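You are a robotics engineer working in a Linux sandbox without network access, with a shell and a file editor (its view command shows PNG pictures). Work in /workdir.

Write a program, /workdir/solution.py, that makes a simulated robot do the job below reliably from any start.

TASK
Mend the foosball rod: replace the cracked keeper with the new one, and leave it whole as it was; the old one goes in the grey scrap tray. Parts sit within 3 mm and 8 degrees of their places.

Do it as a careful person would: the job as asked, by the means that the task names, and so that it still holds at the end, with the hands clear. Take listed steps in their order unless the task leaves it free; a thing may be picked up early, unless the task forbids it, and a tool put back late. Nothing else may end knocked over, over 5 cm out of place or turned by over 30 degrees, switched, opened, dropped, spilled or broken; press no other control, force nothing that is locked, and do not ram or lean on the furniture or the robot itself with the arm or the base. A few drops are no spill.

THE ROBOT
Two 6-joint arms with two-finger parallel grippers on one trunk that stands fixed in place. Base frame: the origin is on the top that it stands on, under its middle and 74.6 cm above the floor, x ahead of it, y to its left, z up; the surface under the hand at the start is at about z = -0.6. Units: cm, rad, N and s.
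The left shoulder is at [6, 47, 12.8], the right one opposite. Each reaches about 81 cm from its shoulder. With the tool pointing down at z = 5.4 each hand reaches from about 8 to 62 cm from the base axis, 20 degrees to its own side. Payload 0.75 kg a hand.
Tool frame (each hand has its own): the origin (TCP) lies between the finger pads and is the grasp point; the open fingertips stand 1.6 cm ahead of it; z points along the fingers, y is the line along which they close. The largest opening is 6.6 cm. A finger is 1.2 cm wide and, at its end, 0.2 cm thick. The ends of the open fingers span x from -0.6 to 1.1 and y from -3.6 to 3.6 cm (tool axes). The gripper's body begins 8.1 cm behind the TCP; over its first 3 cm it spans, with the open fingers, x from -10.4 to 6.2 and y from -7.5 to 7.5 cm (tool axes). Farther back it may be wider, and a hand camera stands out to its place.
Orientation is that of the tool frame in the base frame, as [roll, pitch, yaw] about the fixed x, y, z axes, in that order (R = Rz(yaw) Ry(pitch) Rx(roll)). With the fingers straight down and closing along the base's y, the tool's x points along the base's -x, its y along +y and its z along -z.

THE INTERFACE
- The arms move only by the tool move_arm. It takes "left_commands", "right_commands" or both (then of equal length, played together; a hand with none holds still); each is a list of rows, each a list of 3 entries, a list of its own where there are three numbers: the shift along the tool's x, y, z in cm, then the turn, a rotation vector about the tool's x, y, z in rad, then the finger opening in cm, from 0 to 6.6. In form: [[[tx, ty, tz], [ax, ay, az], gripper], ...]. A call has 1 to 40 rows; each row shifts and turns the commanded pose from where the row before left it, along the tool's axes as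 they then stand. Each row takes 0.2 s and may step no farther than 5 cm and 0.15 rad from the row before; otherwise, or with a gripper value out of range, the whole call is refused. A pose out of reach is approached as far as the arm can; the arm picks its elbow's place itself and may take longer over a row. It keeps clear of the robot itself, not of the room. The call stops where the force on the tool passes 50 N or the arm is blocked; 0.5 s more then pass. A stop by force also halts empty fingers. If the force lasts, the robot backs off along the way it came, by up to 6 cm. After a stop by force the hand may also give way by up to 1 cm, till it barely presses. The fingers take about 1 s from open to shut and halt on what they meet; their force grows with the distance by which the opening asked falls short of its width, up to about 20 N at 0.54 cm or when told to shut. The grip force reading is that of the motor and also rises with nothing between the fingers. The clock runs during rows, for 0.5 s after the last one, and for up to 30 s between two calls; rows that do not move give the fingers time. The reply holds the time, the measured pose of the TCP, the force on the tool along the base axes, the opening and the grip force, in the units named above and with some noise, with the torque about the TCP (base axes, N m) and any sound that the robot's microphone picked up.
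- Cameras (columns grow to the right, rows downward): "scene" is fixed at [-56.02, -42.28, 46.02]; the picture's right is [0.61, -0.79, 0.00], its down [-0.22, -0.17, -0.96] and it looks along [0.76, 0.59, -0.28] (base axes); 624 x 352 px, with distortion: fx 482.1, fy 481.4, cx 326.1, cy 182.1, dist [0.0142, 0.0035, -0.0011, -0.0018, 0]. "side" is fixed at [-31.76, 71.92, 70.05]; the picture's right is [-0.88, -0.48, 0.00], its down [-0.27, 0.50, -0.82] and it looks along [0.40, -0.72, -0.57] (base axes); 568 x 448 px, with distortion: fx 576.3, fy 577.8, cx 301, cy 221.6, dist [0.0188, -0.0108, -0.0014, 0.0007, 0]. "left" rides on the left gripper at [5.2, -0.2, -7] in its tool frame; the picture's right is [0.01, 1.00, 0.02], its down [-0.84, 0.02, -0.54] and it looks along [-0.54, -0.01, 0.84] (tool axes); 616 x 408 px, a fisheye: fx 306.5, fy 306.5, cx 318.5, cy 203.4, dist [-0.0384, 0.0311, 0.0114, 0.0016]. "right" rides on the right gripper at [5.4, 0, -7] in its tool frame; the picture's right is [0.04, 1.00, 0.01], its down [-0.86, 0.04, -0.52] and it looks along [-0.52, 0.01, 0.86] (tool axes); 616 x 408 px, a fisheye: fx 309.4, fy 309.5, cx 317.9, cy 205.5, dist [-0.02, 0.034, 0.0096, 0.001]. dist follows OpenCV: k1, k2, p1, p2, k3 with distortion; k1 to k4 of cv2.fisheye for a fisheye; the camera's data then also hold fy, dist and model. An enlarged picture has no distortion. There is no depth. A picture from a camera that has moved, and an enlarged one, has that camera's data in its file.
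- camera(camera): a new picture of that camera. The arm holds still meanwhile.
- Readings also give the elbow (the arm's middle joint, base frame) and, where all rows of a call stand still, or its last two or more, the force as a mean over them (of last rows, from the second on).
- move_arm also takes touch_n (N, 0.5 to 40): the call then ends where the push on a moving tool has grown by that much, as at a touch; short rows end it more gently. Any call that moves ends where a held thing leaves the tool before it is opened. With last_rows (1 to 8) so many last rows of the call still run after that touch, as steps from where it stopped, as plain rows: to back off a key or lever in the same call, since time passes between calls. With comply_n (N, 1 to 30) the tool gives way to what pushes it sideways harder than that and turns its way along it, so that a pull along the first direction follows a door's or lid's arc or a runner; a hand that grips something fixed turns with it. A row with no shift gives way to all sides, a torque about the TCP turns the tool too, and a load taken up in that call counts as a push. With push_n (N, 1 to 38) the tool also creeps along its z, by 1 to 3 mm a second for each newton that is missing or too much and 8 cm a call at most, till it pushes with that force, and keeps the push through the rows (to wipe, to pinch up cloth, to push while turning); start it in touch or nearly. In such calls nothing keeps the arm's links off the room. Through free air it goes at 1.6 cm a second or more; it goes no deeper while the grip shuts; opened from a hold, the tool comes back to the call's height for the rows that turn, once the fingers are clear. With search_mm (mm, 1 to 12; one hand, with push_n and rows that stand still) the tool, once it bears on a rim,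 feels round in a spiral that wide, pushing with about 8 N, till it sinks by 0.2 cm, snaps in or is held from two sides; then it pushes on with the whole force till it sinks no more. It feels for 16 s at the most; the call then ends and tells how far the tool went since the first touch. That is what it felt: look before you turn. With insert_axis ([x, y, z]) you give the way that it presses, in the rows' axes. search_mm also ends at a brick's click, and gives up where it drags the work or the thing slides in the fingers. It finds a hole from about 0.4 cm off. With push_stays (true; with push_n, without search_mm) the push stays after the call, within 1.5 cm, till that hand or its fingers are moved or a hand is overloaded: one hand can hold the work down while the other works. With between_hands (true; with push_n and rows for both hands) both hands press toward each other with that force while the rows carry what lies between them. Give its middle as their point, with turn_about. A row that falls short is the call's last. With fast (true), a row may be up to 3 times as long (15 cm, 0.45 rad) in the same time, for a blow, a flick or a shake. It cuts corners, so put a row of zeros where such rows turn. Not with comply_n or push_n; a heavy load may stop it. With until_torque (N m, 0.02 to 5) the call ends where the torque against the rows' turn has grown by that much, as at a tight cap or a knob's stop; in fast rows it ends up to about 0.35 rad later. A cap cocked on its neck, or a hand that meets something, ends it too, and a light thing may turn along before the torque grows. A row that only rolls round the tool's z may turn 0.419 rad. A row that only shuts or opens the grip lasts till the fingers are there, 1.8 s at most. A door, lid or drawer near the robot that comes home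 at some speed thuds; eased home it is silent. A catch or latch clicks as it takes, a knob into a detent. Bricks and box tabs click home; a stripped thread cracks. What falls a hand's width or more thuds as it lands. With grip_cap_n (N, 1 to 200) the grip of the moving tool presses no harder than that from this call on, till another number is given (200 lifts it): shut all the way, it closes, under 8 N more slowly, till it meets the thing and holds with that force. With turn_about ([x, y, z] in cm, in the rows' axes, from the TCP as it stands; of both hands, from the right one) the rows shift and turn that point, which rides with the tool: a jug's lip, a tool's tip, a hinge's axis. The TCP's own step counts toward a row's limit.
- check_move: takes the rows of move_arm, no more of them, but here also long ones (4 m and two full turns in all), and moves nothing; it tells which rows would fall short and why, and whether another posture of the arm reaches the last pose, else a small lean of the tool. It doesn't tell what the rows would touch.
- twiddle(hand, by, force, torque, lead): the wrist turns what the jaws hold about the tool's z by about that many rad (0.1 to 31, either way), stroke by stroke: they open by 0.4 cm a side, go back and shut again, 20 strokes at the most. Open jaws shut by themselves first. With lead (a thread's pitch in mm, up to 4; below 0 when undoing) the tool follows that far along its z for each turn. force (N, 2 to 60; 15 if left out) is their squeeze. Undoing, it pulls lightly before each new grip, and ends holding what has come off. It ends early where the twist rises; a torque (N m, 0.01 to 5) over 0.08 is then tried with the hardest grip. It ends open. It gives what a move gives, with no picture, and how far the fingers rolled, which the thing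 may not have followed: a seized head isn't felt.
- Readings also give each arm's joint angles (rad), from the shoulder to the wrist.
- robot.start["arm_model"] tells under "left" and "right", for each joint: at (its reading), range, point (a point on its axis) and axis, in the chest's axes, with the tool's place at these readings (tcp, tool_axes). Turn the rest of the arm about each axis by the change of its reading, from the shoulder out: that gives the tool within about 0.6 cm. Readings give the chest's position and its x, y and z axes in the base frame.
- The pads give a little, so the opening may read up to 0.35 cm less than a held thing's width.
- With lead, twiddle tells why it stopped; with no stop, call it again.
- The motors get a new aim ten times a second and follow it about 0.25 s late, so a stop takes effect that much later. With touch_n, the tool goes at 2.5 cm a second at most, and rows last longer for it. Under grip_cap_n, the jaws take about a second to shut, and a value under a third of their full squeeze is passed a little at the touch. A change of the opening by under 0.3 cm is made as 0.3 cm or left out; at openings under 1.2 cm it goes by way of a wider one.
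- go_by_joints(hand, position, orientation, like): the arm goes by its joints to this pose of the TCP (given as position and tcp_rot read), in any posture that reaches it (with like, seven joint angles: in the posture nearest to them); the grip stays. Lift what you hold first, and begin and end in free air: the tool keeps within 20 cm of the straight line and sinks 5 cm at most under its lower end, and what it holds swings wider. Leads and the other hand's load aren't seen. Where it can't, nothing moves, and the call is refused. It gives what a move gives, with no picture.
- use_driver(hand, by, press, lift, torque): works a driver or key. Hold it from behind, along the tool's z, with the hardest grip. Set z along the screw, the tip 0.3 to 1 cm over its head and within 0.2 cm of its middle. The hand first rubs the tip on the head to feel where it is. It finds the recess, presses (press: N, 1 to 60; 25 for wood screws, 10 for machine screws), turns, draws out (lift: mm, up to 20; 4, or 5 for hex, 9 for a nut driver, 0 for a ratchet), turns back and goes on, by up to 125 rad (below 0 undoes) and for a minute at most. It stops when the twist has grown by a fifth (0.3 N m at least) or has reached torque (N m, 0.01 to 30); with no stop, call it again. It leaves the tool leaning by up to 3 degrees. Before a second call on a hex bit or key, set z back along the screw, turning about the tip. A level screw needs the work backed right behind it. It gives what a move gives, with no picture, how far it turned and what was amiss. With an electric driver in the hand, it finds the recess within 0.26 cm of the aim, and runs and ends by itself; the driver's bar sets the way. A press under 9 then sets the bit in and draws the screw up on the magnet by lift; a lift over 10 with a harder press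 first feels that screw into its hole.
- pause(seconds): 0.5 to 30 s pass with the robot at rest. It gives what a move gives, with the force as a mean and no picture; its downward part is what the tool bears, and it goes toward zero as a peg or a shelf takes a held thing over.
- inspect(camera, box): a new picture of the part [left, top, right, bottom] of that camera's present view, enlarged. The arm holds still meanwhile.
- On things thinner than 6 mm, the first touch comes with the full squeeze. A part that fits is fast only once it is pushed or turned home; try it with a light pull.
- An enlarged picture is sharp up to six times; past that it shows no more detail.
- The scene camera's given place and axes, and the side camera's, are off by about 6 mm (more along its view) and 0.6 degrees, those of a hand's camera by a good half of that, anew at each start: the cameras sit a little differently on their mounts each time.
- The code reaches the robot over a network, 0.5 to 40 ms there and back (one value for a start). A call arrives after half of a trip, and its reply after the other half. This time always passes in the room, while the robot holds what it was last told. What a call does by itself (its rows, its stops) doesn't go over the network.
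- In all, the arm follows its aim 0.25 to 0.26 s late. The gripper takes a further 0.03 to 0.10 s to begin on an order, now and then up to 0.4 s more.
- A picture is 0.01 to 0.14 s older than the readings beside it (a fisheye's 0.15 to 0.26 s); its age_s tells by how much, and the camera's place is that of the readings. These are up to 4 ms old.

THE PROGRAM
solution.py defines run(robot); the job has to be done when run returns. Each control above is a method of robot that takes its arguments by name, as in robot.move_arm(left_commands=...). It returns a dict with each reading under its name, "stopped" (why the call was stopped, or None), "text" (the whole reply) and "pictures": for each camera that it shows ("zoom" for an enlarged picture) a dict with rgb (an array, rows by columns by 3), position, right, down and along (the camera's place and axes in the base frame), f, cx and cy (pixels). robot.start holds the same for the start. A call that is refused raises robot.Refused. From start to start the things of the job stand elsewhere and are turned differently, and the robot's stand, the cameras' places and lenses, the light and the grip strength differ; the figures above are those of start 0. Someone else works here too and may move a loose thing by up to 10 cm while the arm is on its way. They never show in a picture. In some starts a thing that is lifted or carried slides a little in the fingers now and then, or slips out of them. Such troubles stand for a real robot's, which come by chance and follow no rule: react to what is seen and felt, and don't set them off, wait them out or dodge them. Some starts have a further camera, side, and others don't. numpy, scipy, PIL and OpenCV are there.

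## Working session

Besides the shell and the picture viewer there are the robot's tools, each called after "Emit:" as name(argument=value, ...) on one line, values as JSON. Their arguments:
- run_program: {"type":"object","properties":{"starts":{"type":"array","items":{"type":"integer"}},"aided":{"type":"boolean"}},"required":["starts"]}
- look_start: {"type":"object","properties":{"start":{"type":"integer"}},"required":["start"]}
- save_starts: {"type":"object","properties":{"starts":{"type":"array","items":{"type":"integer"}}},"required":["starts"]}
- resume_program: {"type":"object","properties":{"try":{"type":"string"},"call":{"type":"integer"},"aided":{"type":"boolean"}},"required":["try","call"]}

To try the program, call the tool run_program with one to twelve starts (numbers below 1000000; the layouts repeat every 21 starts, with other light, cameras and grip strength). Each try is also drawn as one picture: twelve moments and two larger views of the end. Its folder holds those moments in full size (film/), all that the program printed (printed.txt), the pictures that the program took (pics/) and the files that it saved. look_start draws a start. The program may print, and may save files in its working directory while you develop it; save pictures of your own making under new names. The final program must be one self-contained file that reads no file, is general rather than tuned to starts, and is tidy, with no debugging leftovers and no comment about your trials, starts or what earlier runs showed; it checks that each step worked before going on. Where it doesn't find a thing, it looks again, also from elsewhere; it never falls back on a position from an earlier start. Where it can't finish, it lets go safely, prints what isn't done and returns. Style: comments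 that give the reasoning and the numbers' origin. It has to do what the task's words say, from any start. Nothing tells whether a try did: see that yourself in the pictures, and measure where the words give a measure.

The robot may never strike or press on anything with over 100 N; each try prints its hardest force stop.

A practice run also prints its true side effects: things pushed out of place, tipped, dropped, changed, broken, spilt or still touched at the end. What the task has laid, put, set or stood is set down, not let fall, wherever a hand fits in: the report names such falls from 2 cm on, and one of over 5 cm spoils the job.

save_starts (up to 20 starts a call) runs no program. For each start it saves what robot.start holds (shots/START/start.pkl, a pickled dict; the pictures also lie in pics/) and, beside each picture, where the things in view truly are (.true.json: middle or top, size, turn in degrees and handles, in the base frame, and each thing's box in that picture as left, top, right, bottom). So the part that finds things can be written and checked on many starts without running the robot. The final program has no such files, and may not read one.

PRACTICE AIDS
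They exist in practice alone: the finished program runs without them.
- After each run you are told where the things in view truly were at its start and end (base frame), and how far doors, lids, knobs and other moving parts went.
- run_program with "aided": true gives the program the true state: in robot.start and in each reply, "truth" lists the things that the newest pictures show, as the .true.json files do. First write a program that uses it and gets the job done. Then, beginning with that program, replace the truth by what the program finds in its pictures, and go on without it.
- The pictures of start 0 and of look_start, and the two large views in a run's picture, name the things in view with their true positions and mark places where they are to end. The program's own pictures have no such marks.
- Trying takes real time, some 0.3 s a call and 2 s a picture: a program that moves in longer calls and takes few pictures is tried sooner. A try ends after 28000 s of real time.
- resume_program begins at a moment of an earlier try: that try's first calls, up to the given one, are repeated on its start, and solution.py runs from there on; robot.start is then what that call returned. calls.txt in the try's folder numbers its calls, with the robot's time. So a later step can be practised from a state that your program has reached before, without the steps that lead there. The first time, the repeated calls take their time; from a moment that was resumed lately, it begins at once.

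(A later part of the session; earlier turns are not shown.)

```bash
cd /workdir && cat src/g_job.py
```

```text
# ---------------------------------------------------------------------------
# The job. The right hand, on the bumper's side, does all that goes along the
# rod; the left one draws the pin and keeps it until it is wanted again.
# ---------------------------------------------------------------------------

# Where the hands wait and look (x, y, z and heading in the base frame): high and to
# the side, with the camera, which leans 32 degrees, turned to the table's middle.
LOOKOUTS = {"left": [(22, 32, 24, 58), (6, 28, 24, 100), (18, 12, 24, 0), (14, 8, 24, 120)],
            "right": [(16, -26, 24, -80), (14, -12, 24, -150), (18, -14, 24, 20),
                      (8, -24, 24, -150)]}
TITLES = {"old": "cracked keeper", "new": "new keeper", "pin": "lock pin", "bumper": "bumper",
          "tray": "scrap tray"}
TRAYS = [tray_shape(*sizes) for sizes in itertools.product((1.02, 0.98, 1.06, 0.94), repeat=2)]
# Forces as read, in N: the stated 20 to pull and 28 to press, with the joints'
# friction on top, yet under the robot's own stop at 50.
PULL, PRESS = 38, 43
PADS = (0.2, 0, 0.6)  # the point between the pads' middles, in tool axes
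HOVER = 4.0  # over the tray's floor; its walls stand 3.2 cm above that


class Job:
    def __init__(self, robot):
        self.world = World(robot.start)
        self.world.put("stand", None, shift(9.5 * Z), spread(0, 0))
        for name, part in PARTS.items():
            self.world.put(name, "stand", part.seat, spread(0.04, 0.02))
        for name in "tray", "leaflet":
            self.world.put(name, "stand", pose(), spread(0, 0))
        self.eyes = Eyes(robot, self.world)
        self.left, self.right = self.arms = [Arm(robot, self.world, hand) for hand in HANDS]
        self.pressed = {"pin", "bumper"}  # the parts that have been pushed home

    # How things stand

    def at(self, name):
        return self.world.place(name, "stand")

    def known(self, name):
        return bool(self.world.frames[name].shape)

    def held(self, name):
        return name in (self.left.held, self.right.held)

    def misfit(self, name):
        """How a part lies from its seat, in the seat's axes: x is the way off."""
        misses = offset(PARTS[name].seat, self.at(name) @ PARTS[name].alike)
        return misses[length(misses[:, 3:]).argmin()]

    def mounted(self, name, depth=0.0):
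        """Whether a part is on the rod, or in it, at least so deep."""
        miss = self.misfit(name)
        return (self.known(name) and -1 < miss[0] < PARTS[name].stroke - depth
                and length(miss[1:3]) < 0.7)

    def seated(self, name):
        """Pushed home and within two thirds of the 3 mm and 8 degrees asked for;
        the last third is left for the error of measuring. Round parts may be spun."""
        miss = self.misfit(name)
        return (name in self.pressed and self.known(name) and not self.held(name)
                and length(miss[:3]) < 0.2 and length(miss[3 if name == "new" else 4:]) < 5.3 * DEG)

    def off(self, name):
        return self.known(name) and not self.mounted(name)

    def aside(self, name):
        return self.off(name) and not self.held(name)

    def scrapped(self, name):
        if self.held(name) or not (self.known(name) and self.known("tray")):
            return False
        corners = apply(self.world.place(name, "tray"), PARTS[name].shape.corners)
        # The tray is measured to within 1 cm, and a keeper on its side stands above the rim.
        return (np.abs(corners) < self.world.frames["tray"].shape.corners.max(0) + (1, 1, 2)).all()

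    def stowed(self, name):
        """Whether a keeper lies in the tray, or at least stands safely on the table."""
        return self.scrapped(name) or self.aside(name) and self.at(name)[2, 2] > 0.99

    # Finding things

    def cameras(self, arm):
        return [arm.hand] + self.world.fixed

    def retire(self, arm, number=0):
        x, y, z, heading = LOOKOUTS[arm.hand][number]
        goal = inv(self.world.place("stand")) @ shift((x, y, z)) @ spin(heading * DEG * Z)
        if length(offset(arm.tool, goal @ spin(np.pi * X))) > 3:
            arm.travel(goal @ spin(np.pi * X))

    def viewpoints(self, first):
        """Cameras to search with: as they stand, and then free hands from other places."""
        yield from first
        for number, arm in itertools.product(range(4), self.arms):
            if not arm.held:
                self.retire(arm, number)
                arm.grip(6.6)
                yield from self.cameras(arm) if number == 0 else [arm.hand]
                self.retire(arm)

    def survey(self):
        """Finds the rod, and calibrates all cameras and both arms on it."""
        world, eyes = self.world, self.eyes
        for arm in self.arms:
            self.retire(arm)
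            eyes.use(eyes.view(arm.hand), [arm.hand])  # the fingers tell how the camera sits
        for name in eyes.landmarks[1:]:
            world.frames[name].shape = PARTS[name].shape
        rests = shift(9.5 * Z) @ turns(Z, range(-140, -39, 5))  # it lies across, bumper to the right
        if not any(eyes.find(eyes.landmarks, camera, rests, [STAND])
                   for camera in self.viewpoints(world.fixed)):
            raise Setback("the rod is not to be seen")
        for camera in world.fixed:
            eyes.use(eyes.view(camera, eyes.around("stand", 2)), eyes.landmarks)
            close = np.vstack([eyes.around("old", 1), eyes.around("bumper", 1)])
            eyes.use(eyes.view(camera, close), eyes.landmarks)
        for hand in HANDS:
            eyes.use(eyes.view(hand), eyes.landmarks)
        self.find("new", world.fixed + ["right"])
        eyes.look("new", world.fixed)
        # The leaflet stands behind the work. All beyond its nearest corner is kept free,
        # or all that the work doesn't need if it isn't recognised.
        foot = max(8, self.at("new")[1, 3] + 2.5)
        if eyes.find(["leaflet"], "scene", resting(0, pose(), range(-30, 31, 3)), [LEAFLET]):
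            foot = max(foot, apply(self.at("leaflet"), LEAFLET.corners)[:, 1].min() - 2)
        world.put("leaflet", "stand", shift((0, foot, TABLE)) @ LEAN, spread(0, 0),
                  Shape([block((-30, 30), (0, 20), (3, 30))]))
        self.find("tray", ["left"] + world.fixed)

    def find(self, name, cameras):
        """Seeks a loose thing all over the table."""
        if name == "tray":
            rests, shapes = resting(0, pose(), range(0, 180, 8)), TRAYS
        else:
            rests, shapes = np.concatenate(PARTS[name].rests), [PARTS[name].shape]
        if not any(self.eyes.find([name], camera, rests, shapes)
                   for camera in self.viewpoints(cameras)):
            raise Setback(f"the {TITLES[name]} is not to be seen")

    def stayed(self, name, cameras):
        """Measures a loose thing again, since someone may move it. True if it is
        still in its place, False if not, None if that is hidden."""
        before = self.at(name)
        self.world.loosen(name, spread((0.3, 0.3, 0.02), (0.005, 0.005, 0.06)))
        return self.eyes.look(name, cameras) and bool(length(offset(before, self.at(name))) < 1.5)

    def remeasure(self, name, doubt, cameras):
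        """Looks for a part close to where it was, and failing that farther round."""
        for share in 0.1, 0.7:
            self.world.loosen(name, share * doubt)
            seen = self.eyes.look(name, cameras)
            if seen:
                break
        return seen

    def locate(self, name, cameras):
        if not (self.known(name) and self.stayed(name, cameras)):
            self.find(name, cameras)

    # Holding things

    def width(self, name, grasp):
        """A part's width between the pads."""
        solid = min(PARTS[name].shape.solids, key=lambda solid: solid.distance(apply(grasp, PADS)))
        return np.ptp(apply(inv(grasp), solid.corners)[:, 1])

    def check_hold(self, arm, cameras):
        """Measures how the part sits in the fingers now, since it may slide and
        swing there. True if it was seen."""
        if arm.gap < 1.2:  # the thinnest part, the pin's head, reads 1.6
            raise Setback(f"the {TITLES[arm.held]} slipped out of the fingers")
        return self.remeasure(arm.held, spread((1, 0.15, 1), (0.1, 0.5, 0.1)), cameras)

    def carry(self, arm, goal):
        """Brings the held part to a pose through free air."""
        self.check_hold(arm, [arm.hand])
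        for _ in range(3):
            arm.travel(goal @ self.world.place(arm.hand, arm.held))
            if not self.check_hold(arm, self.cameras(arm)):
                break
            miss = offset(goal, self.at(arm.held))
            if length(miss[:3]) < 1.5 and length(miss[3:]) < 0.15:
                return
        raise Setback(f"the {TITLES[arm.held]} isn't where the hand should have it")

    def lift(self, arm):
        arm.line(shift(3 * Z) @ arm.tool, 0.8)

    def take(self, arm, name, grasp):
        """Closes the hand on a part, in this pose relative to it. The hand comes
        closer in stages, and goes on only while it sees the part in its place."""
        world, width, loose = self.world, self.width(name, grasp), not self.mounted(name)
        play = np.outer((0.6, 0.15), np.abs(PARTS[name].seat[:3, 0])).ravel()  # along its guide
        arm.grip(min(width + 1.6, 6.6))
        arm.travel(self.at(name) @ grasp @ shift(-7 * Z))
        for back in 7, 3.5, 0, 0:
            cameras = self.cameras(arm) if back == 7 else [arm.hand]
            seen = self.stayed(name, cameras) if loose else self.remeasure(name, play, [arm.hand])
            if loose and not seen:
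                arm.line(arm.tool @ shift((back - 7) * Z))
                self.find(name, self.cameras(arm))
            elif back and not seen:  # it may be in view from another side
                arm.barred.append(self.at(name) @ grasp)
            if not seen and (back or loose):
                raise Setback(f"the {TITLES[name]} doesn't show where it was")
            if back == 3.5 and loose and name == "bumper" and self.eyes.turn_bumper(arm.hand):
                raise Setback("the bumper lies the other way round")
            if back == 7 and name != "new" and not self.mounted("new") and self.known("new"):
                if self.stayed("new", cameras) is False:
                    raise Setback("the new keeper has moved, and may be in the way")
            arm.settle(self.at(name) @ grasp @ shift(-back * Z), 0.18 + back / 20)
        arm.grip(0)
        if name in self.eyes.landmarks:
            self.eyes.landmarks.remove(name)
        arm.held = name
        self.pressed.discard(name)
        world.attach(name, arm.hand)
        world.loosen(name, spread(0.1, 0.03))
        if not width - 0.5 < arm.gap < width + 0.3:  # the pads give by up to 0.35 cm
            self.let_go(arm)
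            raise Setback(f"the fingers missed the {TITLES[name]}")
        self.check_hold(arm, [arm.hand])

    def let_go(self, arm):
        """Opens, backs off along the fingers, and looks where the part stayed. One
        that was on the rod may be anywhere between the fingers' place and its seat."""
        name, arm.held = arm.held, None
        self.world.attach(name, "stand")
        places, miss = [self.at(name)], self.misfit(name)
        if length(miss[1:3]) < 1 and miss[0] < PARTS[name].stroke + 4:
            places += [PARTS[name].seat @ shift(x * X) for x in np.arange(0, miss[0], 1.5)]
        arm.grip(min(max(arm.gap, 2) + 1.5, 6.6))
        arm.line(arm.tool @ shift(-7 * Z), 0.8)
        for place, doubt in [(places[0], 0.25)] + [(place, 0.65) for place in places]:
            self.world.put(name, "stand", place, spread(doubt, doubt / 4), PARTS[name].shape)
            if self.eyes.look(name, self.cameras(arm)):
                return
        self.world.frames[name].shape = None

    def seat_merits(self, arm, name, grasps, ignore=(), stroke=np.inf):
        """For each grasp and each way round that the part can sit, the least merit
        of the hand's poses along the part's stroke, or along this much of it."""
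        part, ignore, merits = PARTS[name], [name, *ignore], []
        spare = name != "pin"  # toward the post there is no room to spare: a run-up is cut short
        stations = np.linspace(0, part.stroke + spare * part.run_up, 2 + int(part.stroke / 2.5))
        places = part.seat @ shift(np.outer(stations.clip(max=stroke), X)) @ part.alike[:, None]
        for grasp in grasps:
            width, tools = self.width(name, grasp), places @ grasp
            merits.append(np.min([
                arm.merit(tools, ignore, width + spare, (name, inv(grasp))).min(1),
                arm.merit(tools[:, 0], ignore, width + 1),  # letting go
                2 * arm.merit(tools[:, 0] @ shift(-7 * Z), ignore, 4)], 0))  # the way out
        return np.array(merits)

    def reachable(self, arm, name, grasps, ignore=()):
        """Those grasps that will do for a part where it is now, the best first."""
        widths = np.array([self.width(name, grasp) for grasp in grasps]).round(1)
        merits = np.zeros(len(grasps))
        for width in set(widths):
            merits[widths == width] = arm.merit(
                self.at(name) @ grasps[widths == width, None] @ shift(np.outer((0, -3, -7), Z)),
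                [name, *ignore], width + 1.6).min(1)
        # A hold away from the part's middle, or from the pads', is a last resort.
        merits /= np.interp(length(apply(grasps, PADS)[:, 0]), (0.35, 0.5), (1, 3))
        order = np.argsort(-merits)[:min((merits > 0.02).sum(), 40)]
        return grasps[order], merits[order]

    def best_grasp(self, arm, name, ignore=(), laying=True, stroke=np.inf):
        """The grasp that best suits a part's place and all that is to be done with
        it, and its merit."""
        along_rod = name != "old" or self.mounted(name)
        grasps, *merits = self.reachable(
            arm, name, PARTS[name].grasps if along_rod else PARTS[name].holds, ignore)
        if not len(grasps):
            return None, -1
        if along_rod:
            ways = self.seat_merits(arm, name, grasps, ignore, stroke)
            turn = offset(PARTS[name].seat @ PARTS[name].alike, self.at(name))[:, 3:]
            merits.append(ways[:, length(turn).argmin()] if self.mounted(name) else ways.max(1))
        if name == "old" and laying:  # once it is off the rod, it could also be taken anew
            merits.append([max(self.plan_laying(arm, name, grasp)[0], 0.1 * along_rod)
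                           for grasp in grasps])
        least = np.min(merits, 0)
        best = (least * (1 + 0.2 * np.mean(merits, 0).clip(0))).argmax()
        return grasps[best], least[best]

    # Setting things down

    def free_places(self, arm, name):
        """Poses in which a part could wait on bare table, clear of all strokes."""
        # What the left hand is to fetch should wait nearer to its side.
        wish = (2, 0) if name in ("old", "pin") else (19, 0)
< truncated lines 292-347 >
....free_places(arm, name)
        grasps, merits = self.reachable(arm, name, PARTS[name].holds)
        there = [arm.merit(shift(0.4 * Z) @ combined(places, PARTS[name].alike, grasp), [name],
                           self.width(name, grasp) + 1.5).max() for grasp in grasps]
        if not len(grasps) or np.minimum(merits, there).max() < 0.02:
            raise Setback(f"the {TITLES[name]} can't be taken where it lies")
        self.take(arm, name, grasps[np.minimum(merits, there).argmax()])
        self.lift(arm)
        self.park(arm, places)

    # Taking the rod apart

    def make_room(self, arm, name):
        """Moves any loose part that stands in the way of this one."""
        for other in PARTS:
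            if other == name or not self.aside(other) or self.scrapped(other):
                continue
            if self.stayed(other, self.cameras(self.right)) is False:
                self.find(other, self.cameras(self.right))
            merit = max(self.best_grasp(arm, name, (), False)[1], 0)
            if merit < 0.4 and merit < 0.7 * self.best_grasp(arm, name, [other], False)[1]:
                self.shift_aside(self.right, other)
                self.retire(self.right)

    def take_mounted(self, arm, name, stroke=np.inf):
        grasp, merit = self.best_grasp(arm, name, stroke=stroke)
        if merit < 0:
            raise Setback(f"the {TITLES[name]} can't be taken where it is")
        self.take(arm, name, grasp)

    def take_off(self, arm, name):
        """Draws a part off the rod, or the pin out of it, and keeps it in the hand."""
        part = PARTS[name]
        self.make_room(arm, name)
        self.take_mounted(arm, name)
        if name == "pin":  # without it the keeper is free to slide and swing
            self.eyes.landmarks = ["stand"]
        # A second, light pull makes up for what the fingers slid.
        for limit, margin in (PULL, 0.2), (15, 0):
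            arm.slide(part.seat[:3, 0], part.stroke + 0.5 - self.misfit(name)[0], limit)
            self.check_hold(arm, self.cameras(arm))
            if not self.mounted(name, -margin):
                return self.lift(arm)
        raise Setback(f"the {TITLES[name]} didn't come off")

    def put_by(self, arm, name):
        if not arm.held:
            self.make_room(arm, name)
        places = self.free_places(arm, name)  # while the hand's camera still sees the table
        if not arm.held:
            self.take_off(arm, name)
        self.park(arm, places)

    # Putting it together

    def fetch(self, arm, name):
        """Picks a part up, after moving and turning it if no grasp suits otherwise."""
        self.retire(arm)
        self.locate(name, self.cameras(arm))
        self.make_room(arm, name)
        grasp, merit = self.best_grasp(arm, name)
        if merit < 0.05:
            near = len(self.reachable(arm, name, PARTS[name].holds)[0])
            self.shift_aside(arm if near else self.right, name)
            raise Setback(f"the {TITLES[name]} had to be moved first")
        self.take(arm, name, grasp)
        self.lift(arm)

    def thread(self, arm, name):
        """Lines the held part up in front of its stroke, and slides it in till it bites."""
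        part, way = PARTS[name], PARTS[name].seat[:3, 0]
        merits = self.seat_merits(arm, name, [self.world.place(arm.hand, name)])[0]
        if merits.max() < -0.5:  # the hand's outline is generous by that much
            self.park(arm, self.free_places(arm, name))
            raise Setback(f"the {TITLES[name]} needs a better grip")
        mouth = shift(part.stroke * way) @ part.seat @ part.alike[merits.argmax()]
        self.carry(arm, shift(part.run_up * way + 3 * Z) @ mouth)
        for attempt in range(4):
            # The tapers catch 2 mm of error. After two misses the aim is varied by 1.5.
            aim = shift(np.cross(way, RANDOM.normal(0, 0.15 * (attempt > 1), 3))) @ mouth
            # Steps all in one direction, each corrected by a look: no joint has to
            # turn round through its slack just before the mouth.
            for gap in np.arange(part.run_up, -0.4, -0.3):
                for _ in range(3 if gap > 0.2 else 1):
                    arm.line(shift(gap * way) @ aim @ self.world.place(arm.hand, name))
                    self.check_hold(arm, self.cameras(arm) if 0.2 < gap < 0.4 else [arm.hand])
                    if length(offset(aim, self.at(name))[1:3]) < 0.15 + gap / 6:
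                        break
            # Till it is seen to have entered, the push stays too light to shift it in the fingers.
            for limit in 20, 34:
                self.press(arm, name, self.misfit(name)[0] - part.stroke + part.bite + 0.2, limit)
                self.check_hold(arm, [arm.hand])
                if self.mounted(name, part.bite):
                    return
                if not self.mounted(name, 0.7):
                    break
            arm.slide(way, part.stroke + 0.5 - self.misfit(name)[0], 22)
            self.check_hold(arm, self.cameras(arm))
        raise Setback(f"the {TITLES[name]} doesn't go in")

    def press(self, arm, name, distance, limit=PRESS):
        """Pushes a part toward its seat, and listens for it to snap in."""
        arm.slide(-PARTS[name].seat[:3, 0], distance, limit, "snap")
        if "snap" in arm.heard:
            self.pressed.add(name)

    def press_with_tips(self, arm, name):
        """Presses on the end of the pin or the bumper with shut fingers, which can't
        slip. False if there is no room for that."""
        part, way = PARTS[name], PARTS[name].seat[:3, 0]
        tips = shift((part.shape.corners[:, 0].max() + 0.9) * X)  # their edge stays 3 mm off
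        poses = grasps(tips @ turns(X, range(0, 360, 20)), 1.2)
        merits = arm.merit(self.at(name) @ poses[:, None] @ shift(np.outer((0, -4), Z)), (), 0)
        if merits.min(1).max() < 0.02:
            return False
        best = poses[(merits.min(1).clip(max=0.5) * (1.5 - poses[:, 0, 2])).argmax()]
        arm.travel(self.at(name) @ best @ shift(-4 * Z))
        self.eyes.look(name, [arm.hand])
        arm.grip(0)
        arm.settle(self.at(name) @ best, 0.15)
        self.press(arm, name, self.misfit(name)[0] + 1)
        arm.line(arm.tool @ shift(-5 * Z))
        arm.grip(4)
        self.world.put(name, "stand", part.seat @ spin(self.misfit(name)[3] * X),
                       spread(0.1 + 0.4 * np.abs(way), 0.05), part.shape)
        if self.eyes.look(name, self.cameras(arm)):
            self.pressed.add(name)  # with the full force; whether it is home is now seen
        return True

    def put_on(self, arm, name):
        if arm.held or not self.mounted(name):
            if not arm.held:
                self.fetch(arm, name)
            self.thread(arm, name)
        elif name == "new" or not self.press_with_tips(arm, name):
            self.take_mounted(arm, name, self.misfit(name)[0])
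        if arm.held:
            if name == "new":  # it only rests against the collar
                self.press(arm, name, self.misfit(name)[0] + 0.3, 28)
                self.pressed.add(name)
            elif name not in self.pressed:
                self.press(arm, name, self.misfit(name)[0] + 0.4)
            self.check_hold(arm, [arm.hand])
            self.let_go(arm)
        if not self.seated(name):
            raise Setback(f"the {TITLES[name]} isn't home")
        if name not in self.eyes.landmarks:
            self.eyes.landmarks.append(name)

    # Clearing up

    def plan_laying(self, arm, name, grasp):
        """How best to lay a keeper in the tray. The hand can't tilt far enough to hold
        it level there, so its foot is set down first and it swings down in the fingers.
        Returns the merit, and the keeper's and the tool's poses during that swing."""
        tray, by_faces = self.at("tray"), abs(grasp[1, 1]) > 0.7
        tray = shift((*tray[:2, 3], TABLE)) @ spin(np.arctan2(tray[1, 0], tray[0, 0]) * Z)
        # The floor is 0.4 cm thick, and the keeper's middle lies 2.1 cm below its bore.
        flat = (shift((2.1, 0, 0.4 + (1.8 if by_faces else 1.4))) @ spin(90 * DEG * Y)
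                @ spin((0 if by_faces else 90) * DEG * Z))
        foot, plans = np.array([-6.55, 0, 0.9]), []
        # Askew by 24 degrees it still fits; that and a lean get the forearm past the post.
        for turn, askew, lean, alike, swing in itertools.product(
                (0, 180), range(-24, 25, 12), range(-20, 21, 10), PARTS[name].alike,
                range(0, 61, 12)):
            # The foot's upper edge, 2.4 cm high, leans toward the wall as the keeper rises.
            # It lands two thirds of that farther in, which leaves the head just room, and
            # stays there, since sliding it would drag the tray.
            landing = foot + (1.6 * np.sin(swing * DEG), 0, 2 * abs(lean) * DEG)
            arc = (tray @ spin((turn + askew) * DEG * Z) @ shift(landing) @ spin(lean * DEG * X)
                   @ turns(Y, np.linspace(-swing, 0, 13)) @ shift(-foot) @ flat @ alike)
            pads = apply(arc @ grasp, PADS)[:, 0]
            plans.append((1 - 0.005 * (swing + abs(askew) + abs(lean)), arc,
                          shift(pads - pads[0]) @ arc[0] @ grasp))
        ease, arcs, tools = map(np.array, zip(*plans))
        stations = shift(np.outer((HOVER, 0, 0), Z)) @ tools[:, [0, 0, -1]]
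        merits = arm.merit(stations, [name], self.width(name, grasp) + 1.2)
        merits = ease * merits.min(1).clip(max=0.9)
        return merits.max(), arcs[merits.argmax()], tools[merits.argmax()]

    def scrap(self, arm, name):
        self.locate("tray", self.cameras(self.left))
        if self.scrapped(name):
            return
        if not arm.held:
            self.fetch(arm, name)
        for _ in range(4):
            merit, arc, tools = self.plan_laying(arm, name, self.world.place(arm.hand, name))
            if merit < 0:
                self.park(arm, self.free_places(arm, name))
                raise Setback(f"the {TITLES[name]} needs a better grip")
            miss = offset(shift(HOVER * Z) @ arc[0], self.at(name))
            if length(miss[:3]) < 2 and length(miss[3:]) < 0.3:
                break
            self.carry(arm, shift(HOVER * Z) @ arc[0])
            self.locate("tray", [*HANDS] + self.world.fixed)
        else:
            raise Setback("the tray doesn't stay in its place")
        arm.settle(shift((HOVER - 0.5) * Z) @ tools[0], 0.5)
        arm.settle(tools[0], 0.5)
        arm.play(arm.posture(tools, arm.angles))
        reached = np.abs(tools[:, 2, 3] - arm.tool[2, 3]).argmin()
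        self.world.frames[name].local = inv(tools[reached]) @ arc[reached]
        self.set_down(arm, tools[-1, 2, 3])

    def check(self):
        """With the hands clear, measures every part afresh against the stand."""
        for arm in self.arms:
            self.retire(arm)
        self.eyes.landmarks = ["stand"]
        for name in filter(self.known, PARTS):
            if self.remeasure(name, spread(1, 0.3), [*HANDS] + self.world.fixed) is False:
                self.world.frames[name].shape = None
        self.locate("tray", ["left"] + self.world.fixed)

    # When something goes wrong

    def recover(self, arm):
        """Takes a hand out of the work. What is on the rod or has slipped is let go."""
        arm.relax()
        if arm.held and (arm.gap < 1.2 or self.mounted(arm.held, PARTS[arm.held].bite)):
            self.let_go(arm)
        elif arm.held and self.mounted(arm.held):
            arm.slide(PARTS[arm.held].seat[:3, 0], PARTS[arm.held].bite + 0.3, PULL)
        elif not arm.held and arm.tool[2, 3] < 6:
            arm.line(arm.tool @ shift(-6 * Z))
        # Perhaps a picture has misled the arm's calibration, so it is trusted less.
        self.world.loosen(arm.hand + " arm", spread(0.006, 0.01))
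        if not arm.held:
            self.retire(arm)

    def attempt(self, action, *arguments):
        try:
            action(*arguments)
            return True
        except (Setback, self.eyes.robot.Refused) as trouble:
            print(f"Setback: {trouble}.")
            return False

    def unload(self, arm):
        """Frees a hand that has no further use for what it holds."""
        def park():
            self.park(arm, self.free_places(arm, arm.held))
        for _ in range(2):
            if arm.held and not self.attempt(park):
                self.attempt(self.recover, arm)
        if arm.held:
            self.attempt(arm.slide, -Z, arm.tool[2, 3] - TABLE, 9)
            self.attempt(self.let_go, arm)

    def achieve(self, aim, action, arm, name):
        """Tries one step, with the other hand out of the way, until its aim is met.
        A part that has got lost is sought first."""
        def step():
            self.retire(self.left if arm is self.right else self.right)
            if not self.known(name):
                self.find(name, self.cameras(arm))
            if not aim(name):
                action(arm, name)
        for _ in range(7):
            if not aim(name) and not self.attempt(step):
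                self.attempt(self.recover, arm)
        return aim(name)

    def mend(self):
        left, right = self.arms
        if not (any(self.attempt(self.survey) for _ in range(3))
                and self.achieve(self.aside, self.put_by, right, "bumper")):
            return
        # Only if the post keeps the left hand from the pin does the right one take it.
        helper = max(self.arms, key=lambda arm: min(self.best_grasp(arm, "pin", ["new"])[1], 0.08))
        drawn, draw = (self.off, self.take_off) if helper is left else (self.aside, self.put_by)
        if not (self.achieve(drawn, draw, helper, "pin")
                and self.achieve(self.off, self.take_off, right, "old")):
            return
        # If the right hand can't get to the tray, the left one does it when it is free.
        self.achieve(self.stowed, self.scrap, right, "old")
        self.unload(right)
        for _ in range(2):  # what the check finds amiss gets a second round
            whole = all(self.achieve(self.seated, self.put_on, arm, name)  # in the leaflet's order
                        for arm, name in ((right, "new"), (helper, "pin"), (right, "bumper")))
            self.unload(left)
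            self.unload(right)
            self.achieve(self.scrapped, self.scrap, left, "old")
            if not whole or self.attempt(self.check) and not self.undone():
                return

    def undone(self):
        return ([] if self.scrapped("old") else ["the cracked keeper isn't in the scrap tray"]) + [
            f"the {TITLES[name]} isn't home on the rod"
            for name in ("new", "pin", "bumper") if not self.seated(name)]


def run(robot):
    job = Job(robot)
    job.mend()
    for arm in job.arms:
        job.unload(arm)
        job.attempt(job.retire, arm)
    print(f"Not done: {'; '.join(job.undone())}." if job.undone() else "The rod is mended.")
```

```bash
cd /workdir && cat src/a_geom.py src/b_things.py
```

```text
import functools
import itertools
from types import SimpleNamespace

import cv2
import numpy as np
from scipy.spatial import ConvexHull
from scipy.spatial.transform import Rotation

X, Y, Z = np.eye(3)
DEG = np.pi / 180


# ---------------------------------------------------------------------------
# Poses are 4 x 4 matrices; small motions are 6-vectors (shift in cm, turn in
# rad). These helpers also take stacks of them.
# ---------------------------------------------------------------------------

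def pose(axes=np.eye(3), place=(0, 0, 0)):
    result = np.zeros(np.broadcast_shapes(np.shape(axes)[:-2], np.shape(place)[:-1]) + (4, 4))
    result[..., :3, :3], result[..., :3, 3], result[..., 3, 3] = axes, place, 1
    return result


def shift(place):
    return pose(place=place)


def spin(vector):
    axes = Rotation.from_rotvec(np.array(vector, float).reshape(-1, 3)).as_matrix()
    return pose(axes.reshape(np.shape(vector) + (3,)))


def inv(frame):
    return np.linalg.inv(frame)


def apply(frame, points):
    return np.atleast_2d(points) @ frame[..., :3, :3].swapaxes(-1, -2) + frame[..., None, :3, 3]


def nudged(frame, motion):
    """The frame after a motion given in its own axes."""
    return frame @ shift(motion[..., :3]) @ spin(motion[..., 3:])


def offset(frame, other):
    """The motion, in the frame's own axes, that takes it to the other."""
    step = inv(frame) @ other
    turn = Rotation.from_matrix(step[..., :3, :3].reshape(-1, 3, 3)).as_rotvec()
    return np.concatenate([step[..., :3, 3], turn.reshape(step.shape[:-2] + (3,))], axis=-1)


def adjoint(frame):
    """Maps a small motion in the frame's axes to the same motion in its parent's."""
    result = np.zeros((6, 6))
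    result[:3, :3] = result[3:, 3:] = frame[:3, :3]
    result[:3, 3:] = np.cross(frame[:3, 3], frame[:3, :3].T).T
    return result


def length(vectors):
    return np.sqrt(np.einsum("...i,...i", vectors, vectors))


def unit(vectors):
    return vectors / (length(vectors)[..., None] + 1e-12)


# ---------------------------------------------------------------------------
# Shapes: unions of convex solids. Their edges are matched to the pictures, and
# the arms keep clear of them.
# ---------------------------------------------------------------------------

BOUNDS = unit(np.array([d for d in itertools.product((-1., 0., 1.), repeat=3) if any(d)]))


class Solid:
    """The convex hull of some points, in one colour (None: it isn't matched)."""

    def __init__(self, points, colour=None):
        hull = ConvexHull(points)
        self.colour = colour
        self.corners, self.facets = hull.points[hull.vertices], hull.points[hull.simplices]
        self.middle = (self.corners.min(0) + self.corners.max(0)) / 2
        self.radius = length(self.corners - self.middle).max()
        self.planes = np.unique(hull.equations.round(6), axis=0)
        few = self.planes[:, :3] if len(self.planes) < len(BOUNDS) else BOUNDS
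        self.normals = np.unique(np.vstack([BOUNDS, few]).round(4), axis=0)
        self.bounds = (self.corners @ self.normals.T).max(0)
        face, side = np.nonzero(hull.neighbors > np.arange(len(hull.neighbors))[:, None])
        # An edge is its two ends and the normals of the two faces that meet there.
        edges = np.stack([hull.points[hull.simplices[face, (side + 1) % 3]],
                          hull.points[hull.simplices[face, (side + 2) % 3]],
                          hull.equations[face, :3],
                          hull.equations[hull.neighbors[face, side], :3]], axis=1)
        self.edges = edges[length(edges[:, 2] - edges[:, 3]) > 1e-4]

    def entry(self, eye, rays):
        """How far each unit ray from the eye runs before it enters (inf: it misses)."""
        result = np.full(len(rays), np.inf)
        way = self.middle - eye
        near = way @ way - (rays @ way) ** 2 < self.radius ** 2
        if near.any():
            # Shrunk by 0.04 mm, so that a solid doesn't hide its own outline.
            height = self.planes[:, :3] @ eye + self.planes[:, 3] + 0.004
            rate = rays[near] @ self.planes[:, :3].T + 1e-12
            first = np.where(rate < 0, -height / rate, -np.inf).max(1)
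            last = np.where(rate > 0, -height / rate, np.inf).min(1)
            result[near] = np.where((first < last) & (first > 0), first, np.inf)
        return result

    def distance(self, points):
        """A lower bound on the points' distance from the solid; below 0 inside."""
        return (points @ self.normals.T - self.bounds).max(-1)


def block(xs, ys, zs, colour=None, cut=0.0, bevel=0.0):
    """A box with its upright edges cut off and its top and bottom bevelled."""
    points = []
    for z, inset in (zs[0], bevel), (zs[0] + bevel, 0), (zs[1] - bevel, 0), (zs[1], bevel):
        corner = max(cut - 0.59 * inset, 0)  # 0.59 = 2 - sqrt(2), for a cut at 45 degrees
        for x, sx in (xs[0] + inset, 1), (xs[1] - inset, -1):
            for y, sy in (ys[0] + inset, 1), (ys[1] - inset, -1):
                points += [(x + sx * corner, y, z), (x, y + sy * corner, z)]
    return Solid(points, colour)


def ring(axis, height, radius, sides=36, middle=(0, 0, 0)):
    angles = np.arange(sides)[:, None] * 2 * np.pi / sides
    across = np.cos(angles) * np.roll(axis, 1) + np.sin(angles) * np.roll(axis, 2)
    return np.asarray(middle) + height * axis + radius * across


def turned(axis, profile, colour=None, sides=36, middle=(0, 0, 0)):
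    """A solid of revolution; the profile lists (height, radius)."""
    return Solid(np.vstack([ring(axis, h, r, sides, middle) for h, r in profile]), colour)


def ball(middle, radius, colour):
    angles = np.linspace(0.1, np.pi - 0.1, 14)
    return turned(Z, zip(radius * np.cos(angles), radius * np.sin(angles)), colour, 24, middle)


def rim(points, normal):
    """A closed line on a face, such as a hole's mouth, in the form of edges."""
    normals = np.tile(normal, (len(points), 1))
    return np.stack([points, np.roll(points, 1, axis=0), normals, normals], axis=1)


class Shape:
    """A body's form: true to 0.2 mm, or only to a millimetre or two if it is rough."""

    def __init__(self, solids, rims=(), rough=False):
        self.solids, self.rough = solids, rough
        drawn = [s for s in solids if s.colour]
        self.edges = np.concatenate([np.zeros((0, 4, 3))] + [s.edges for s in drawn] + list(rims))
        self.colours = np.array([s.colour for s in drawn for _ in s.edges]
                                + [PLAIN for line in rims for _ in line], int)
        self.middles = np.array([s.middle for s in drawn for _ in s.edges]
                                + [line[:, 0].mean(0) for line in rims for _ in line])
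        # Facets of round parts meet at under 20 degrees and draw no line; rims do.
        bend = length(self.edges[:, 2] - self.edges[:, 3])
        self.sharp = (bend > 20 * DEG) | (bend == 0)
        self.corners = np.vstack([s.corners for s in solids])

    def skin(self):
        """Points to test for clearance: 0.8 cm apart on the edges, and on the faces
        still so close that the rod, 1.6 cm thick, can't pass between them."""
        def thinned(points, cell):
            points = points[np.argsort(-length(points - points.mean(0)))]
            return points[np.unique((points / cell).round(), axis=0, return_index=True)[1]]
        shares = np.array([(a, b, 12 - a - b) for a in range(1, 11) for b in range(1, 12 - a)]) / 12
        edges = np.vstack([np.linspace(a, b, 2 + int(length(a - b)))
                           for solid in self.solids for a, b in solid.edges[:, :2]])
        faces = np.vstack([(shares @ solid.facets).reshape(-1, 3) for solid in self.solids])
        edges, faces = thinned(edges, 0.8), thinned(faces, 1.3)
        return np.vstack([edges, faces[length(faces[:, None] - edges).min(1) > 0.8]])
# ---------------------------------------------------------------------------
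# The things. Sizes are in cm, measured on enlarged pictures from several sides.
# The stand's frame lies on the rod's axis in the middle of the keeper's seat,
# with x toward the bumper, y the way the pin goes in, and z up.
# ---------------------------------------------------------------------------

PLAIN, RED, FADED, YELLOW, BLUE, BLACK, PALE = range(1, 8)
TABLE = -10.0
ROD_END = 12.9


def keeper_shape(shirt):
    """Origin in the middle of the bore, which runs along x; z points to the head."""
    return Shape(
        [block((-1.8, 1.8), (-1.4, 1.4), (-2.65, 1.95), shirt, 0.3, 0.3),
         turned(Z, [(1.95, 0.6), (2.6, 0.6)], shirt, 24),
         ball((0, 0, 3.34), 1.15, shirt),
         block((-1.4, 1.4), (-1.05, 1.05), (-4.6, -2.68), PALE, 0.3, 0.25),
         turned(Z, [(-7.25, 0.62), (-4.6, 0.62)], shirt, 24, (-0.55, 0, 0)),
         turned(Z, [(-7.25, 0.62), (-4.6, 0.62)], shirt, 24, (0.55, 0, 0)),
         block((-1.2, 1.2), (-1.0, 1.0), (-8.65, -7.25), BLACK, 0.2, 0.2)],
        [rim(ring(X, side * 1.8, 0.84), side * X) for side in (-1, 1)]
        + [rim(ring(Y, side * 1.4, 0.43), side * Y) for side in (-1, 1)])


def tray_shape(long, wide):
    """Origin on the table under its middle; x runs along it. Its size varies."""
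    x, y, z, wall = 8.6 * long, 6.05 * wide, 3.55, 0.3
    return Shape([block((-x, x), sorted((s * y, s * (y - wall))), (0, z), PALE) for s in (-1, 1)]
                 + [block(sorted((s * x, s * (x - wall))), (-y, y), (0, z), PALE) for s in (-1, 1)]
                 + [block((wall - x, x - wall), (wall - y, y - wall), (0, 0.4))], rough=True)


@functools.lru_cache(maxsize=None)
def hand_shape(gap):
    """The gripper in tool axes. Only the fingers' ends are matched to pictures."""
    def finger(side, sections, colour=None):
        return Solid([(x, side * (gap / 2 + y), z) for z, xs, ys in sections
                      for x in xs for y in ys], colour)
    end = [(1.6, (-0.17, 0.85), (0.02, 0.18)), (-3.2, (-1.8, 1.8), (0.45, 2.3))]
    # The root overlaps the end, and so hides the seam between them.
    root = [(-2.9, (-1.8, 1.8), (0.4, 2.3)), (-5.5, (-2.7, 2.5), (0.4, 2.6)),
            (-8.1, (-2.2, 2.2), (0.4, 2.6))]
    return Shape([finger(side, end, BLACK) for side in (-1, 1)]
                 + [finger(side, root) for side in (-1, 1)]
                 + [block((-2.8, 2.8), (-7.5, 7.5), (-11.3, -8.1)),  # rail
                    block((-10.4, -3), (-2.4, 2.4), (-15, -9.8)),  # housing on its back
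                    block((3, 6.2), (-1.2, 1.2), (-9.5, -7.6)),  # camera
                    block((-3, 3), (-3, 3), (-22.5, -11.3))])  # motors, up to the wrist


STAND = Shape([
    block((-20.45, -9.5), (-5.0, 5.0), (-10, -9.4), BLUE, 0.3),  # plate
    block((-17.15, -12.85), (-1.8, 1.8), (-9.8, -1.65), BLUE, 0.3, 0.3),  # column
    block((-17.5, -12.5), (-2.6, 2.6), (-1.95, -0.1), BLUE, 0.3, 0.3),  # clamp
    block((-17.5, -12.5), (-2.6, 2.6), (0.1, 1.95), BLUE, 0.3, 0.3),
    turned(X, [(-4.6, 1.29), (-4.4, 1.49), (-2.03, 1.49), (-1.83, 1.29)], BLACK),  # collar
    turned(X, [(-24, 0.79), (ROD_END, 0.79)]),  # the rod mirrors the room and has no sure edge
    turned(X, [(-34, 1.9), (-23, 1.9)], sides=12)])  # handle
# The pin's origin is in the middle of its head, the bumper's in its own middle;
# both go home along their own -x, as the keeper does.
PIN = Shape([turned(X, [(-0.8, 0.84), (-0.69, 0.95), (0.69, 0.95), (0.8, 0.84)], YELLOW, 8),
             turned(X, [(-1.3, 0.39), (-0.8, 0.39)], PLAIN, 24),
             turned(X, [(-3.5, 0.13), (-2.9, 0.3), (-0.8, 0.3)], PLAIN, 24)])
BUMPER, REVERSED_BUMPER = (
    Shape([turned(axis, [(-1.69, 1.59), (1.44, 1.59), (1.69, 1.34)], BLACK)],
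          [rim(ring(axis, -1.69, 1.05), -axis)]) for axis in (X, -X))
# The robot's own post, in the base frame: foot, collar, hub, and a pole that leans back.
# The sizes are those at which check_move says that the hand would meet it.
POST = Shape([turned(Z, [(-1, 5.1), (5.7, 5.1)], sides=16),
              turned(Z, [(5.7, 3.55), (8.8, 3.55)], sides=16),
              block((-2.25, 2.25), (-2.25, 2.25), (8.8, 10.3)),
              Solid(np.vstack([ring(Z, z, 1.55, 12, (0.15 - 0.35 * (z - 10), 0, 0))
                               for z in (10, 45)]))])
# The leaflet is an A3 sheet that leans back; its origin is the middle of its foot.
LEAN = spin(-27 * DEG * X)
LEAFLET = Shape([Solid(apply(LEAN, block((-21, 21), (0, 0.2), (0, 29.7)).corners), PALE)],
                rough=True)
FOREARM = Shape([block((-3.4, 3.4), (-3.4, 3.4), (0, 12)), block((-2, 2), (-2, 2), (12, 32))])


def turns(axis, degrees):
    return spin(np.outer(degrees, axis) * DEG)


def combined(*stacks):
    """Every product of one pose from each stack."""
    return functools.reduce(lambda a, b: (a.reshape(-1, 1, 4, 4) @ b).reshape(-1, 4, 4), stacks)


def grasps(closings, depth):
    """Tool poses in a part's frame: from its +z, tilted about the closing line, with
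    the hand either way round. The pads meet the part so far beyond the TCP."""
    return combined(closings, turns(Y, range(-90, 91, 10)), turns(Z, [0, 180]),
                    spin(np.pi * X) @ shift((-0.2, 0, -depth)))


def resting(height, turn, yaws):
    return shift((TABLE + height) * Z) @ turns(Z, yaws) @ turn


def keeper_part(shirt):
    # One that lies on its chest or back is taken by its sides, below the bore, and
    # one that stands in a tight place by its head.
    closings = np.array([pose(), shift(-1.7 * Z) @ spin(90 * DEG * Z),
                         *shift(3.34 * Z) @ turns(Z, range(0, 180, 30))])
    return SimpleNamespace(
        shape=keeper_shape(shirt), seat=pose(), stroke=ROD_END + 1.8, run_up=1.2, bite=3.0,
        alike=turns(Z, [0, 180]), grasps=grasps(closings[:1], 0.6), holds=grasps(closings, 0.6),
        rests=[resting(8.65, pose(), range(0, 360, 30)),
               resting(1.4, spin(90 * DEG * X), range(0, 360, 12)),
               resting(1.8, spin(90 * DEG * Y), range(0, 360, 12))])


# The pin is held by two of its flats: in the pads' middle, where it can slide a little
# without falling, or, off the table, by their tips.
PIN_GRASPS = np.vstack([grasps(shift(x * X) @ turns(X, np.arange(22.5, 360, 45)), depth)
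                        for x, depth in ((0.3, 0.65), (0, 1.05))])
BUMPER_GRASPS = grasps(turns(X, range(0, 360, 30)), 0.5)
# A part has its seat on the stand, the stroke that frees it, the run-up in which it is
# lined up, the bite from which on it stays by itself, the turns that leave it alike,
# grasps that bear a push and holds that will do to carry it, and its ways to rest on
# the table, the one it is best taken from first.
PARTS = {
    "old": keeper_part(FADED),
    "new": keeper_part(RED),
    "pin": SimpleNamespace(
        shape=PIN, seat=shift(-2.32 * Y) @ spin(-90 * DEG * Z), stroke=2.6, run_up=0.6, bite=1.7,
        alike=turns(X, range(0, 360, 45)), grasps=PIN_GRASPS, holds=PIN_GRASPS,
        rests=[resting(0.88, spin(22.5 * DEG * X), range(0, 360, 20)),
               resting(0.8, spin(90 * DEG * Y), [0, 22])]),
    "bumper": SimpleNamespace(
        shape=BUMPER, seat=shift(12.56 * X), stroke=ROD_END - 10.87, run_up=1.2, bite=1.5,
        alike=turns(X, range(0, 360, 30)), grasps=BUMPER_GRASPS, holds=BUMPER_GRASPS,
        rests=[resting(1.59, pose(), range(0, 360, 20)), resting(1.69, spin(90 * DEG * Y), [0]),
               resting(1.69, spin(-90 * DEG * Y), [0])])}
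```

```bash
cd /workdir && cat /tmp/q.py dev/z9.py; cat tools/build.py; diff <(sed -n '/^class Setback/,/^class Eyes/p' runs/030_start12/solution.py) <(cat src/e_arm.py) | head -150
```

```text
import sol
for k in ('seat_merits','best_grasp'): setattr(Job,k,getattr(sol.Job,k))
for k in ('clearance','merit','load_room'): setattr(Arm,k,getattr(sol.Arm,k))
G,M=job.reachable(L,'pin',PARTS['pin'].grasps);S=job.seat_merits(L,'pin',G)
for i in np.argsort(-np.minimum(M,S[:,0]))[:2]: T=PARTS['pin'].seat@G[i];print(round(M[i],2),T[:3,2].round(2),T[:3,0].round(2),S[i][[0,1,7]].round(2),end=' | ')
print()
import sys
from replay import replay
import plan
g=replay(sys.argv[1],int(sys.argv[2]));globals().update({k:v for k,v in g.items() if not k.startswith('_') and k not in('run','print')});w=job.world;L,R=job.arms
def why(arm,T,gap):
    q=arm.posture(T[None]);o=[f'lee{arm.chain.leeway(q)[0]:.2f}']
    if arm.chain.leeway(q)[0]<0: return o[0]
    B=set(w.bodies());t=arm.clearance(q,B,gap,fine=True)[0];o.append(f'table/guard{t:.1f}')
    for b in B:
        c=arm.clearance(q,B-{b},gap,fine=True)[0]
        if c<min(1.5,t): o.append(f'{b}{c:.1f}')
    return ' '.join(o)
d=plan.d
exec(sys.argv[3])
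import glob,sys
def source(): return '\n\n\n'.join(open(f).read().strip('\n') for f in sorted(glob.glob('/workdir/src/[a-z]_*.py')))+'\n'
if __name__=='__main__':
    s=source();open('/workdir/dev/sol.py','w').write(s)
    if len(sys.argv)>1:
        if sys.argv[1]!='final': s+=''.join('\n\n'+open(f'/workdir/dev/{a}.py').read() for a in sys.argv[1:])
        open('/workdir/solution.py','w').write(s)
0a1,4
> # ---------------------------------------------------------------------------
> # Moving. Goals are true poses of the tool in the stand's frame.
> # ---------------------------------------------------------------------------
> 
46c50,53
<         tools = self.chain.tool(aims)
---
>         # Making up for sag can lengthen a step past a row's limit; it then gets two rows.
>         steps = offset(self.chain.tool(aims), self.chain.tool(np.roll(aims, -1, 0)))[:-1]
>         long = np.nonzero((length(steps[:, :3]) > 4.9) | (length(steps[:, 3:]) > 0.145))[0]
>         tools = self.chain.tool(np.insert(aims, long + 1, (aims[long] + aims[long + 1]) / 2, 0))
70c77
<         for part in np.array_split(path, 1 + len(path) // 36):
---
>         for part in np.array_split(path, 1 + len(path) // 34):
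82,83c89,92
<             if length(offset(*self.chain.tool(np.array([part[-1], self.angles])))[:3]) > 2.5:
<                 return False  # twice as far behind as sag explains: something is in the way
---
>             behind = (self.chain.tool(part[-1]) - self.chain.tool(self.angles))[:3, 3]
>             against = -unit(behind) @ self.world.place("stand")[:3, :3] @ self.force
>             if length(behind) > 2.5 and against > 8:
>                 return False  # twice as far behind as sag explains, and something pushes back
93a103
>         self.lead = self.lead.clip(-2 * slack, 2 * slack)  # a tool that followed was free
158c168
<     def clearance(self, postures, ignore=(), gap=None, load=None, fine=False, lead=0.0):
---
>     def clearance(self, postures, ignore=(), gap=None, load=None, fine=False, pushing=False):
171a182,192
> 
>         def least(distances):
>             return (worth * (distances - girth)).min(1).clip(max=3)
> 
>         def apart(points, name):
>             shape, local = world.frames[name].shape, apply(inv(world.place(name)), points)
>             beyond = np.maximum(local - shape.corners.max(0), shape.corners.min(0) - local)
>             distances = length(beyond.clip(0))
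>             near = distances < 3 + girth
>             distances[near] = np.min([solid.distance(local[near]) for solid in shape.solids], 0)
>             return distances
177c198,200
<         others = set(world.bodies()) - {self.hand, self.hand + " forearm", self.held, *ignore}
---
>         own = {self.hand, self.hand + " forearm", self.held}
>         for name in set(world.bodies()) - own - {"post", *ignore}:
>             room = np.minimum(room, apart(points, name))
179,188c202,209
<         # goes by the readings and the command's lead, so these must be clear as well.
<         tests = [(name, points, 0.5 * (name == "post")) for name in others]
<         for name, body, grace in tests + [("post", limb(postures), -lead)]:
<             shape, local = world.frames[name].shape, apply(inv(world.place(name)), body)
<             beyond = np.maximum(local - shape.corners.max(0), shape.corners.min(0) - local)
<             near = length(beyond.clip(0)) < 3 + girth
<             if near.any():
<                 room[near] = np.min([room[near]] + [solid.distance(local[near]) + grace
<                                                     for solid in shape.solids], 0)
<         return (worth * (room - girth)).min(1).clip(max=3)
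---
>         # goes by the readings, so these must be clear as well as the true pose.
>         post = least(np.minimum(apart(points, "post") + (0 if pushing else 0.5),
>                                 apart(limb(postures), "post")))
>         if pushing:
>             # The command then leads by 3 mm of slack. The pin's head points at the post,
>             # though, so where nothing better is to be had that half centimetre may be used up.
>             post = np.maximum(post - 0.3, (post + 0.5) / 4)
>         return np.minimum(least(room), post)
211d231
<                 # Where it places a load, the command leads by the joints' slack: 3 mm.
213c233
<                                       lead=0.3 * bool(load)).clip(max=1.5)
---
>                                       pushing=bool(load)).clip(max=1.5)
277,286d296
< 
< 
< # ---------------------------------------------------------------------------
< # Looking: which pictures to take, and what to believe of them.
< # ---------------------------------------------------------------------------
< 
< GOOD = 0.62  # a right fit has 75 to 100 % of its silhouette on edges, a chance one under half
< 
< 
< class Eyes:
```

```bash
cd /workdir && export OMP_NUM_THREADS=1 && python3 tools/build.py && ls runs | tail -12; grep -n '!!' runs/030_start12/log.txt | head; cat dev/replay.py | head -40; history | tail -1; grep -n "left" runs/030_start12/calls.txt | head -30 | cut -c1-80
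```

```text
029_start5
029_start54
029_start8
030_start10
030_start12
030_start13
030_start16
030_start17
030_start31
030_start33
030_start5
030_start54
1:!! 0 SCENARIO []
461:!! 193 Setback: the cracked keeper needs a better grip.
819:!! 365 Setback: the lock pin isn't home.
1117:!! 502 The rod is mended.
"""replay(run, upto) -> namespace of the program, job, with the state just after call `upto`"""
import pickle,glob,os,cv2,sys,numpy as np
class Stop(BaseException): pass
def replay(run,upto,own=True):
    D=f'/workdir/runs/{run}';start,R=pickle.load(open(D+'/replies.pkl','rb'))
    files=iter(sorted([f for f in glob.glob(D+'/pics/*.png') if '/000_' not in f],key=lambda f:int(os.path.basename(f).split('_')[0])))
    class Rb:
        Refused=type('Refused',(Exception,),{});n=0
        def __getattr__(s,k):
            def call(**a):
                if s.n>=min(upto,len(R)): raise Stop
                kk,aa,o=R[s.n];s.n+=1
                if kk!=k: print('diverged at',s.n);raise Stop
                o={**o,'pictures':{c:{**p,'rgb':cv2.imread(next(files))[:,:,::-1].copy()} for c,p in o['pictures'].items()}}
                return o
            return call
    r=Rb();r.start=start;os.makedirs('/tmp/rp',exist_ok=True);os.chdir('/tmp/rp');g={'__name__':'sol'}
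    exec(compile(open(D+'/solution.py' if own else '/workdir/solution.py').read(),'solution.py','exec'),g)
    g['run']=g.get('_run2',g['run']);init=g['Job'].__init__
    def i(s,robot): init(s,robot);g['job']=s
    g['Job'].__init__=i;vi=g['View'].__init__
    def v(s,*a): vi(s,*a);g['last_view']=s
    g['View'].__init__=v
    try: g['run'](r)
    except Stop: pass
    except g['Setback'] as e: print('setback',e)
    os.chdir('/workdir');g.pop('__name__');return g
```

```bash
cd /workdir && export OMP_NUM_THREADS=1 && grep -n "take_off\|take(" runs/030_start12/log.txt | head -10; sed -n 1,12p runs/030_start12/log.txt | cut -c1-160; cat tools/lg.sh; grep -n "pin" runs/030_start12/log.txt | grep -v "stand" | head -8 | cut -c1-170
```

```text
177:43 pic right step>put_by>take_off>make_room>stayed
180:44 pic scene step>put_by>take_off>make_room>stayed
183:45 pic side step>put_by>take_off>make_room>stayed
187:46 t35 r step>put_by>take_off>take_mounted>take>grip 5 p [21.26 12.22 15.01] F [-6.  2.  4.] g 4.8 0.1
188:47 t39 r step>put_by>take_off>take_mounted>take>travel 15 p [13.72  0.07  7.28] F [-1.  0.  4.] g 4.8 0.1
189:48 pic right step>put_by>take_off>take_mounted>take>remeasure
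192:49 pic right step>put_by>take_off>take_mounted>take>stayed
195:50 pic scene step>put_by>take_off>take_mounted>take>stayed
198:51 pic side step>put_by>take_off>take_mounted>take>stayed
202:52 pic right step>put_by>take_off>take_mounted>take>remeasure
!! 0 SCENARIO []
1 t7 l survey>retire>travel 34 p [22.02 32.16 14.56] F [ 5. -5.  4.] g 6.6 0.0
2 pic left survey
       #0 le left98 c88 n 120 d [-0.12 -0.12 -0.2 ] [0.  0.1 0.1] s 0.3
3 t14 r survey>retire>travel 29 p [ 16.   -25.99  14.48] F [4. 6. 4.] g 6.6 0.1
4 pic right survey
       #1 ri right99 c85 n 111 d [-0.25 -0.23 -0.39] [ 0.1 -0.  -0.1] s 0.3
5 pic scene survey>find
6 pic scene survey>find
       #2 sc stand82 old98 pin97 bumper100 c77 n 221 d [-0.58  0.63 -0.81] [-0.4  0.7  0.6] s 1.51
7 pic scene survey>find
       #3 sc stand11 old33 pin55 bumper57 c31 n 223 d [-1.02 -1.28 -0.58] [-0.1  0.1  8.1] s 1.58
#!/bin/bash
# lg.sh RUN from to [all]
awk -v a=$2 -v b=$3 '/^[0-9]/{n=$1} n>=a&&n<=b' /workdir/runs/$1/log.txt | { if [ -z "$4" ]; then grep -v "pic \|  #"; else cat; fi; } | sed -E 's/ +/ /g; s/\[ /[/g; s/ \]/]/g; s/\. / /g; s/\.\]/]/g; s/[a-z_]+>([a-z_]+>[a-z_]+)/\1/; s/[a-z_]+>([a-z_]+>[a-z_]+)/\1/' | cut -c1-${W:-150}
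286:       #176 le pin100 c93 n 55 d [-0.02  0.   -0.01] [ 0.4 -0.  -0. ] s 0.06
297:       #182 le pin99 c92 n 55 d [ 0.  0. -0.] [ 0.2 -0.   0. ] s 0.06
301:       #184 le pin97 c94 n 56 d [-0.    0.   -0.01] [ 0.2 -0.   0. ] s 0.06
306:       #186 le pin100 c89 n 35 d [-0. -0. -0.] [-0.1  0.   0.1] s 0.06
310:       #188 le pin90 c87 n 35 d [ 0.   -0.01 -0.03] [-0.1  0.   0.8] s 0.14
311:   => check_hold pin [-0.02 -0.    0.02  0.43  0.18  0.68] hand [0.43 0.01 0.66] x [-0.94  0.   -0.33]
323:       #190 le pin78 c84 n 101 d [ 0.02  0.01 -0.  ] [0.1 1.3 2.8] s 0.12
326:       #192 sc pin70 c95 n 57 d [-0.01  0.    0.  ] [0.1 0.4 0.8] s 0.07
```

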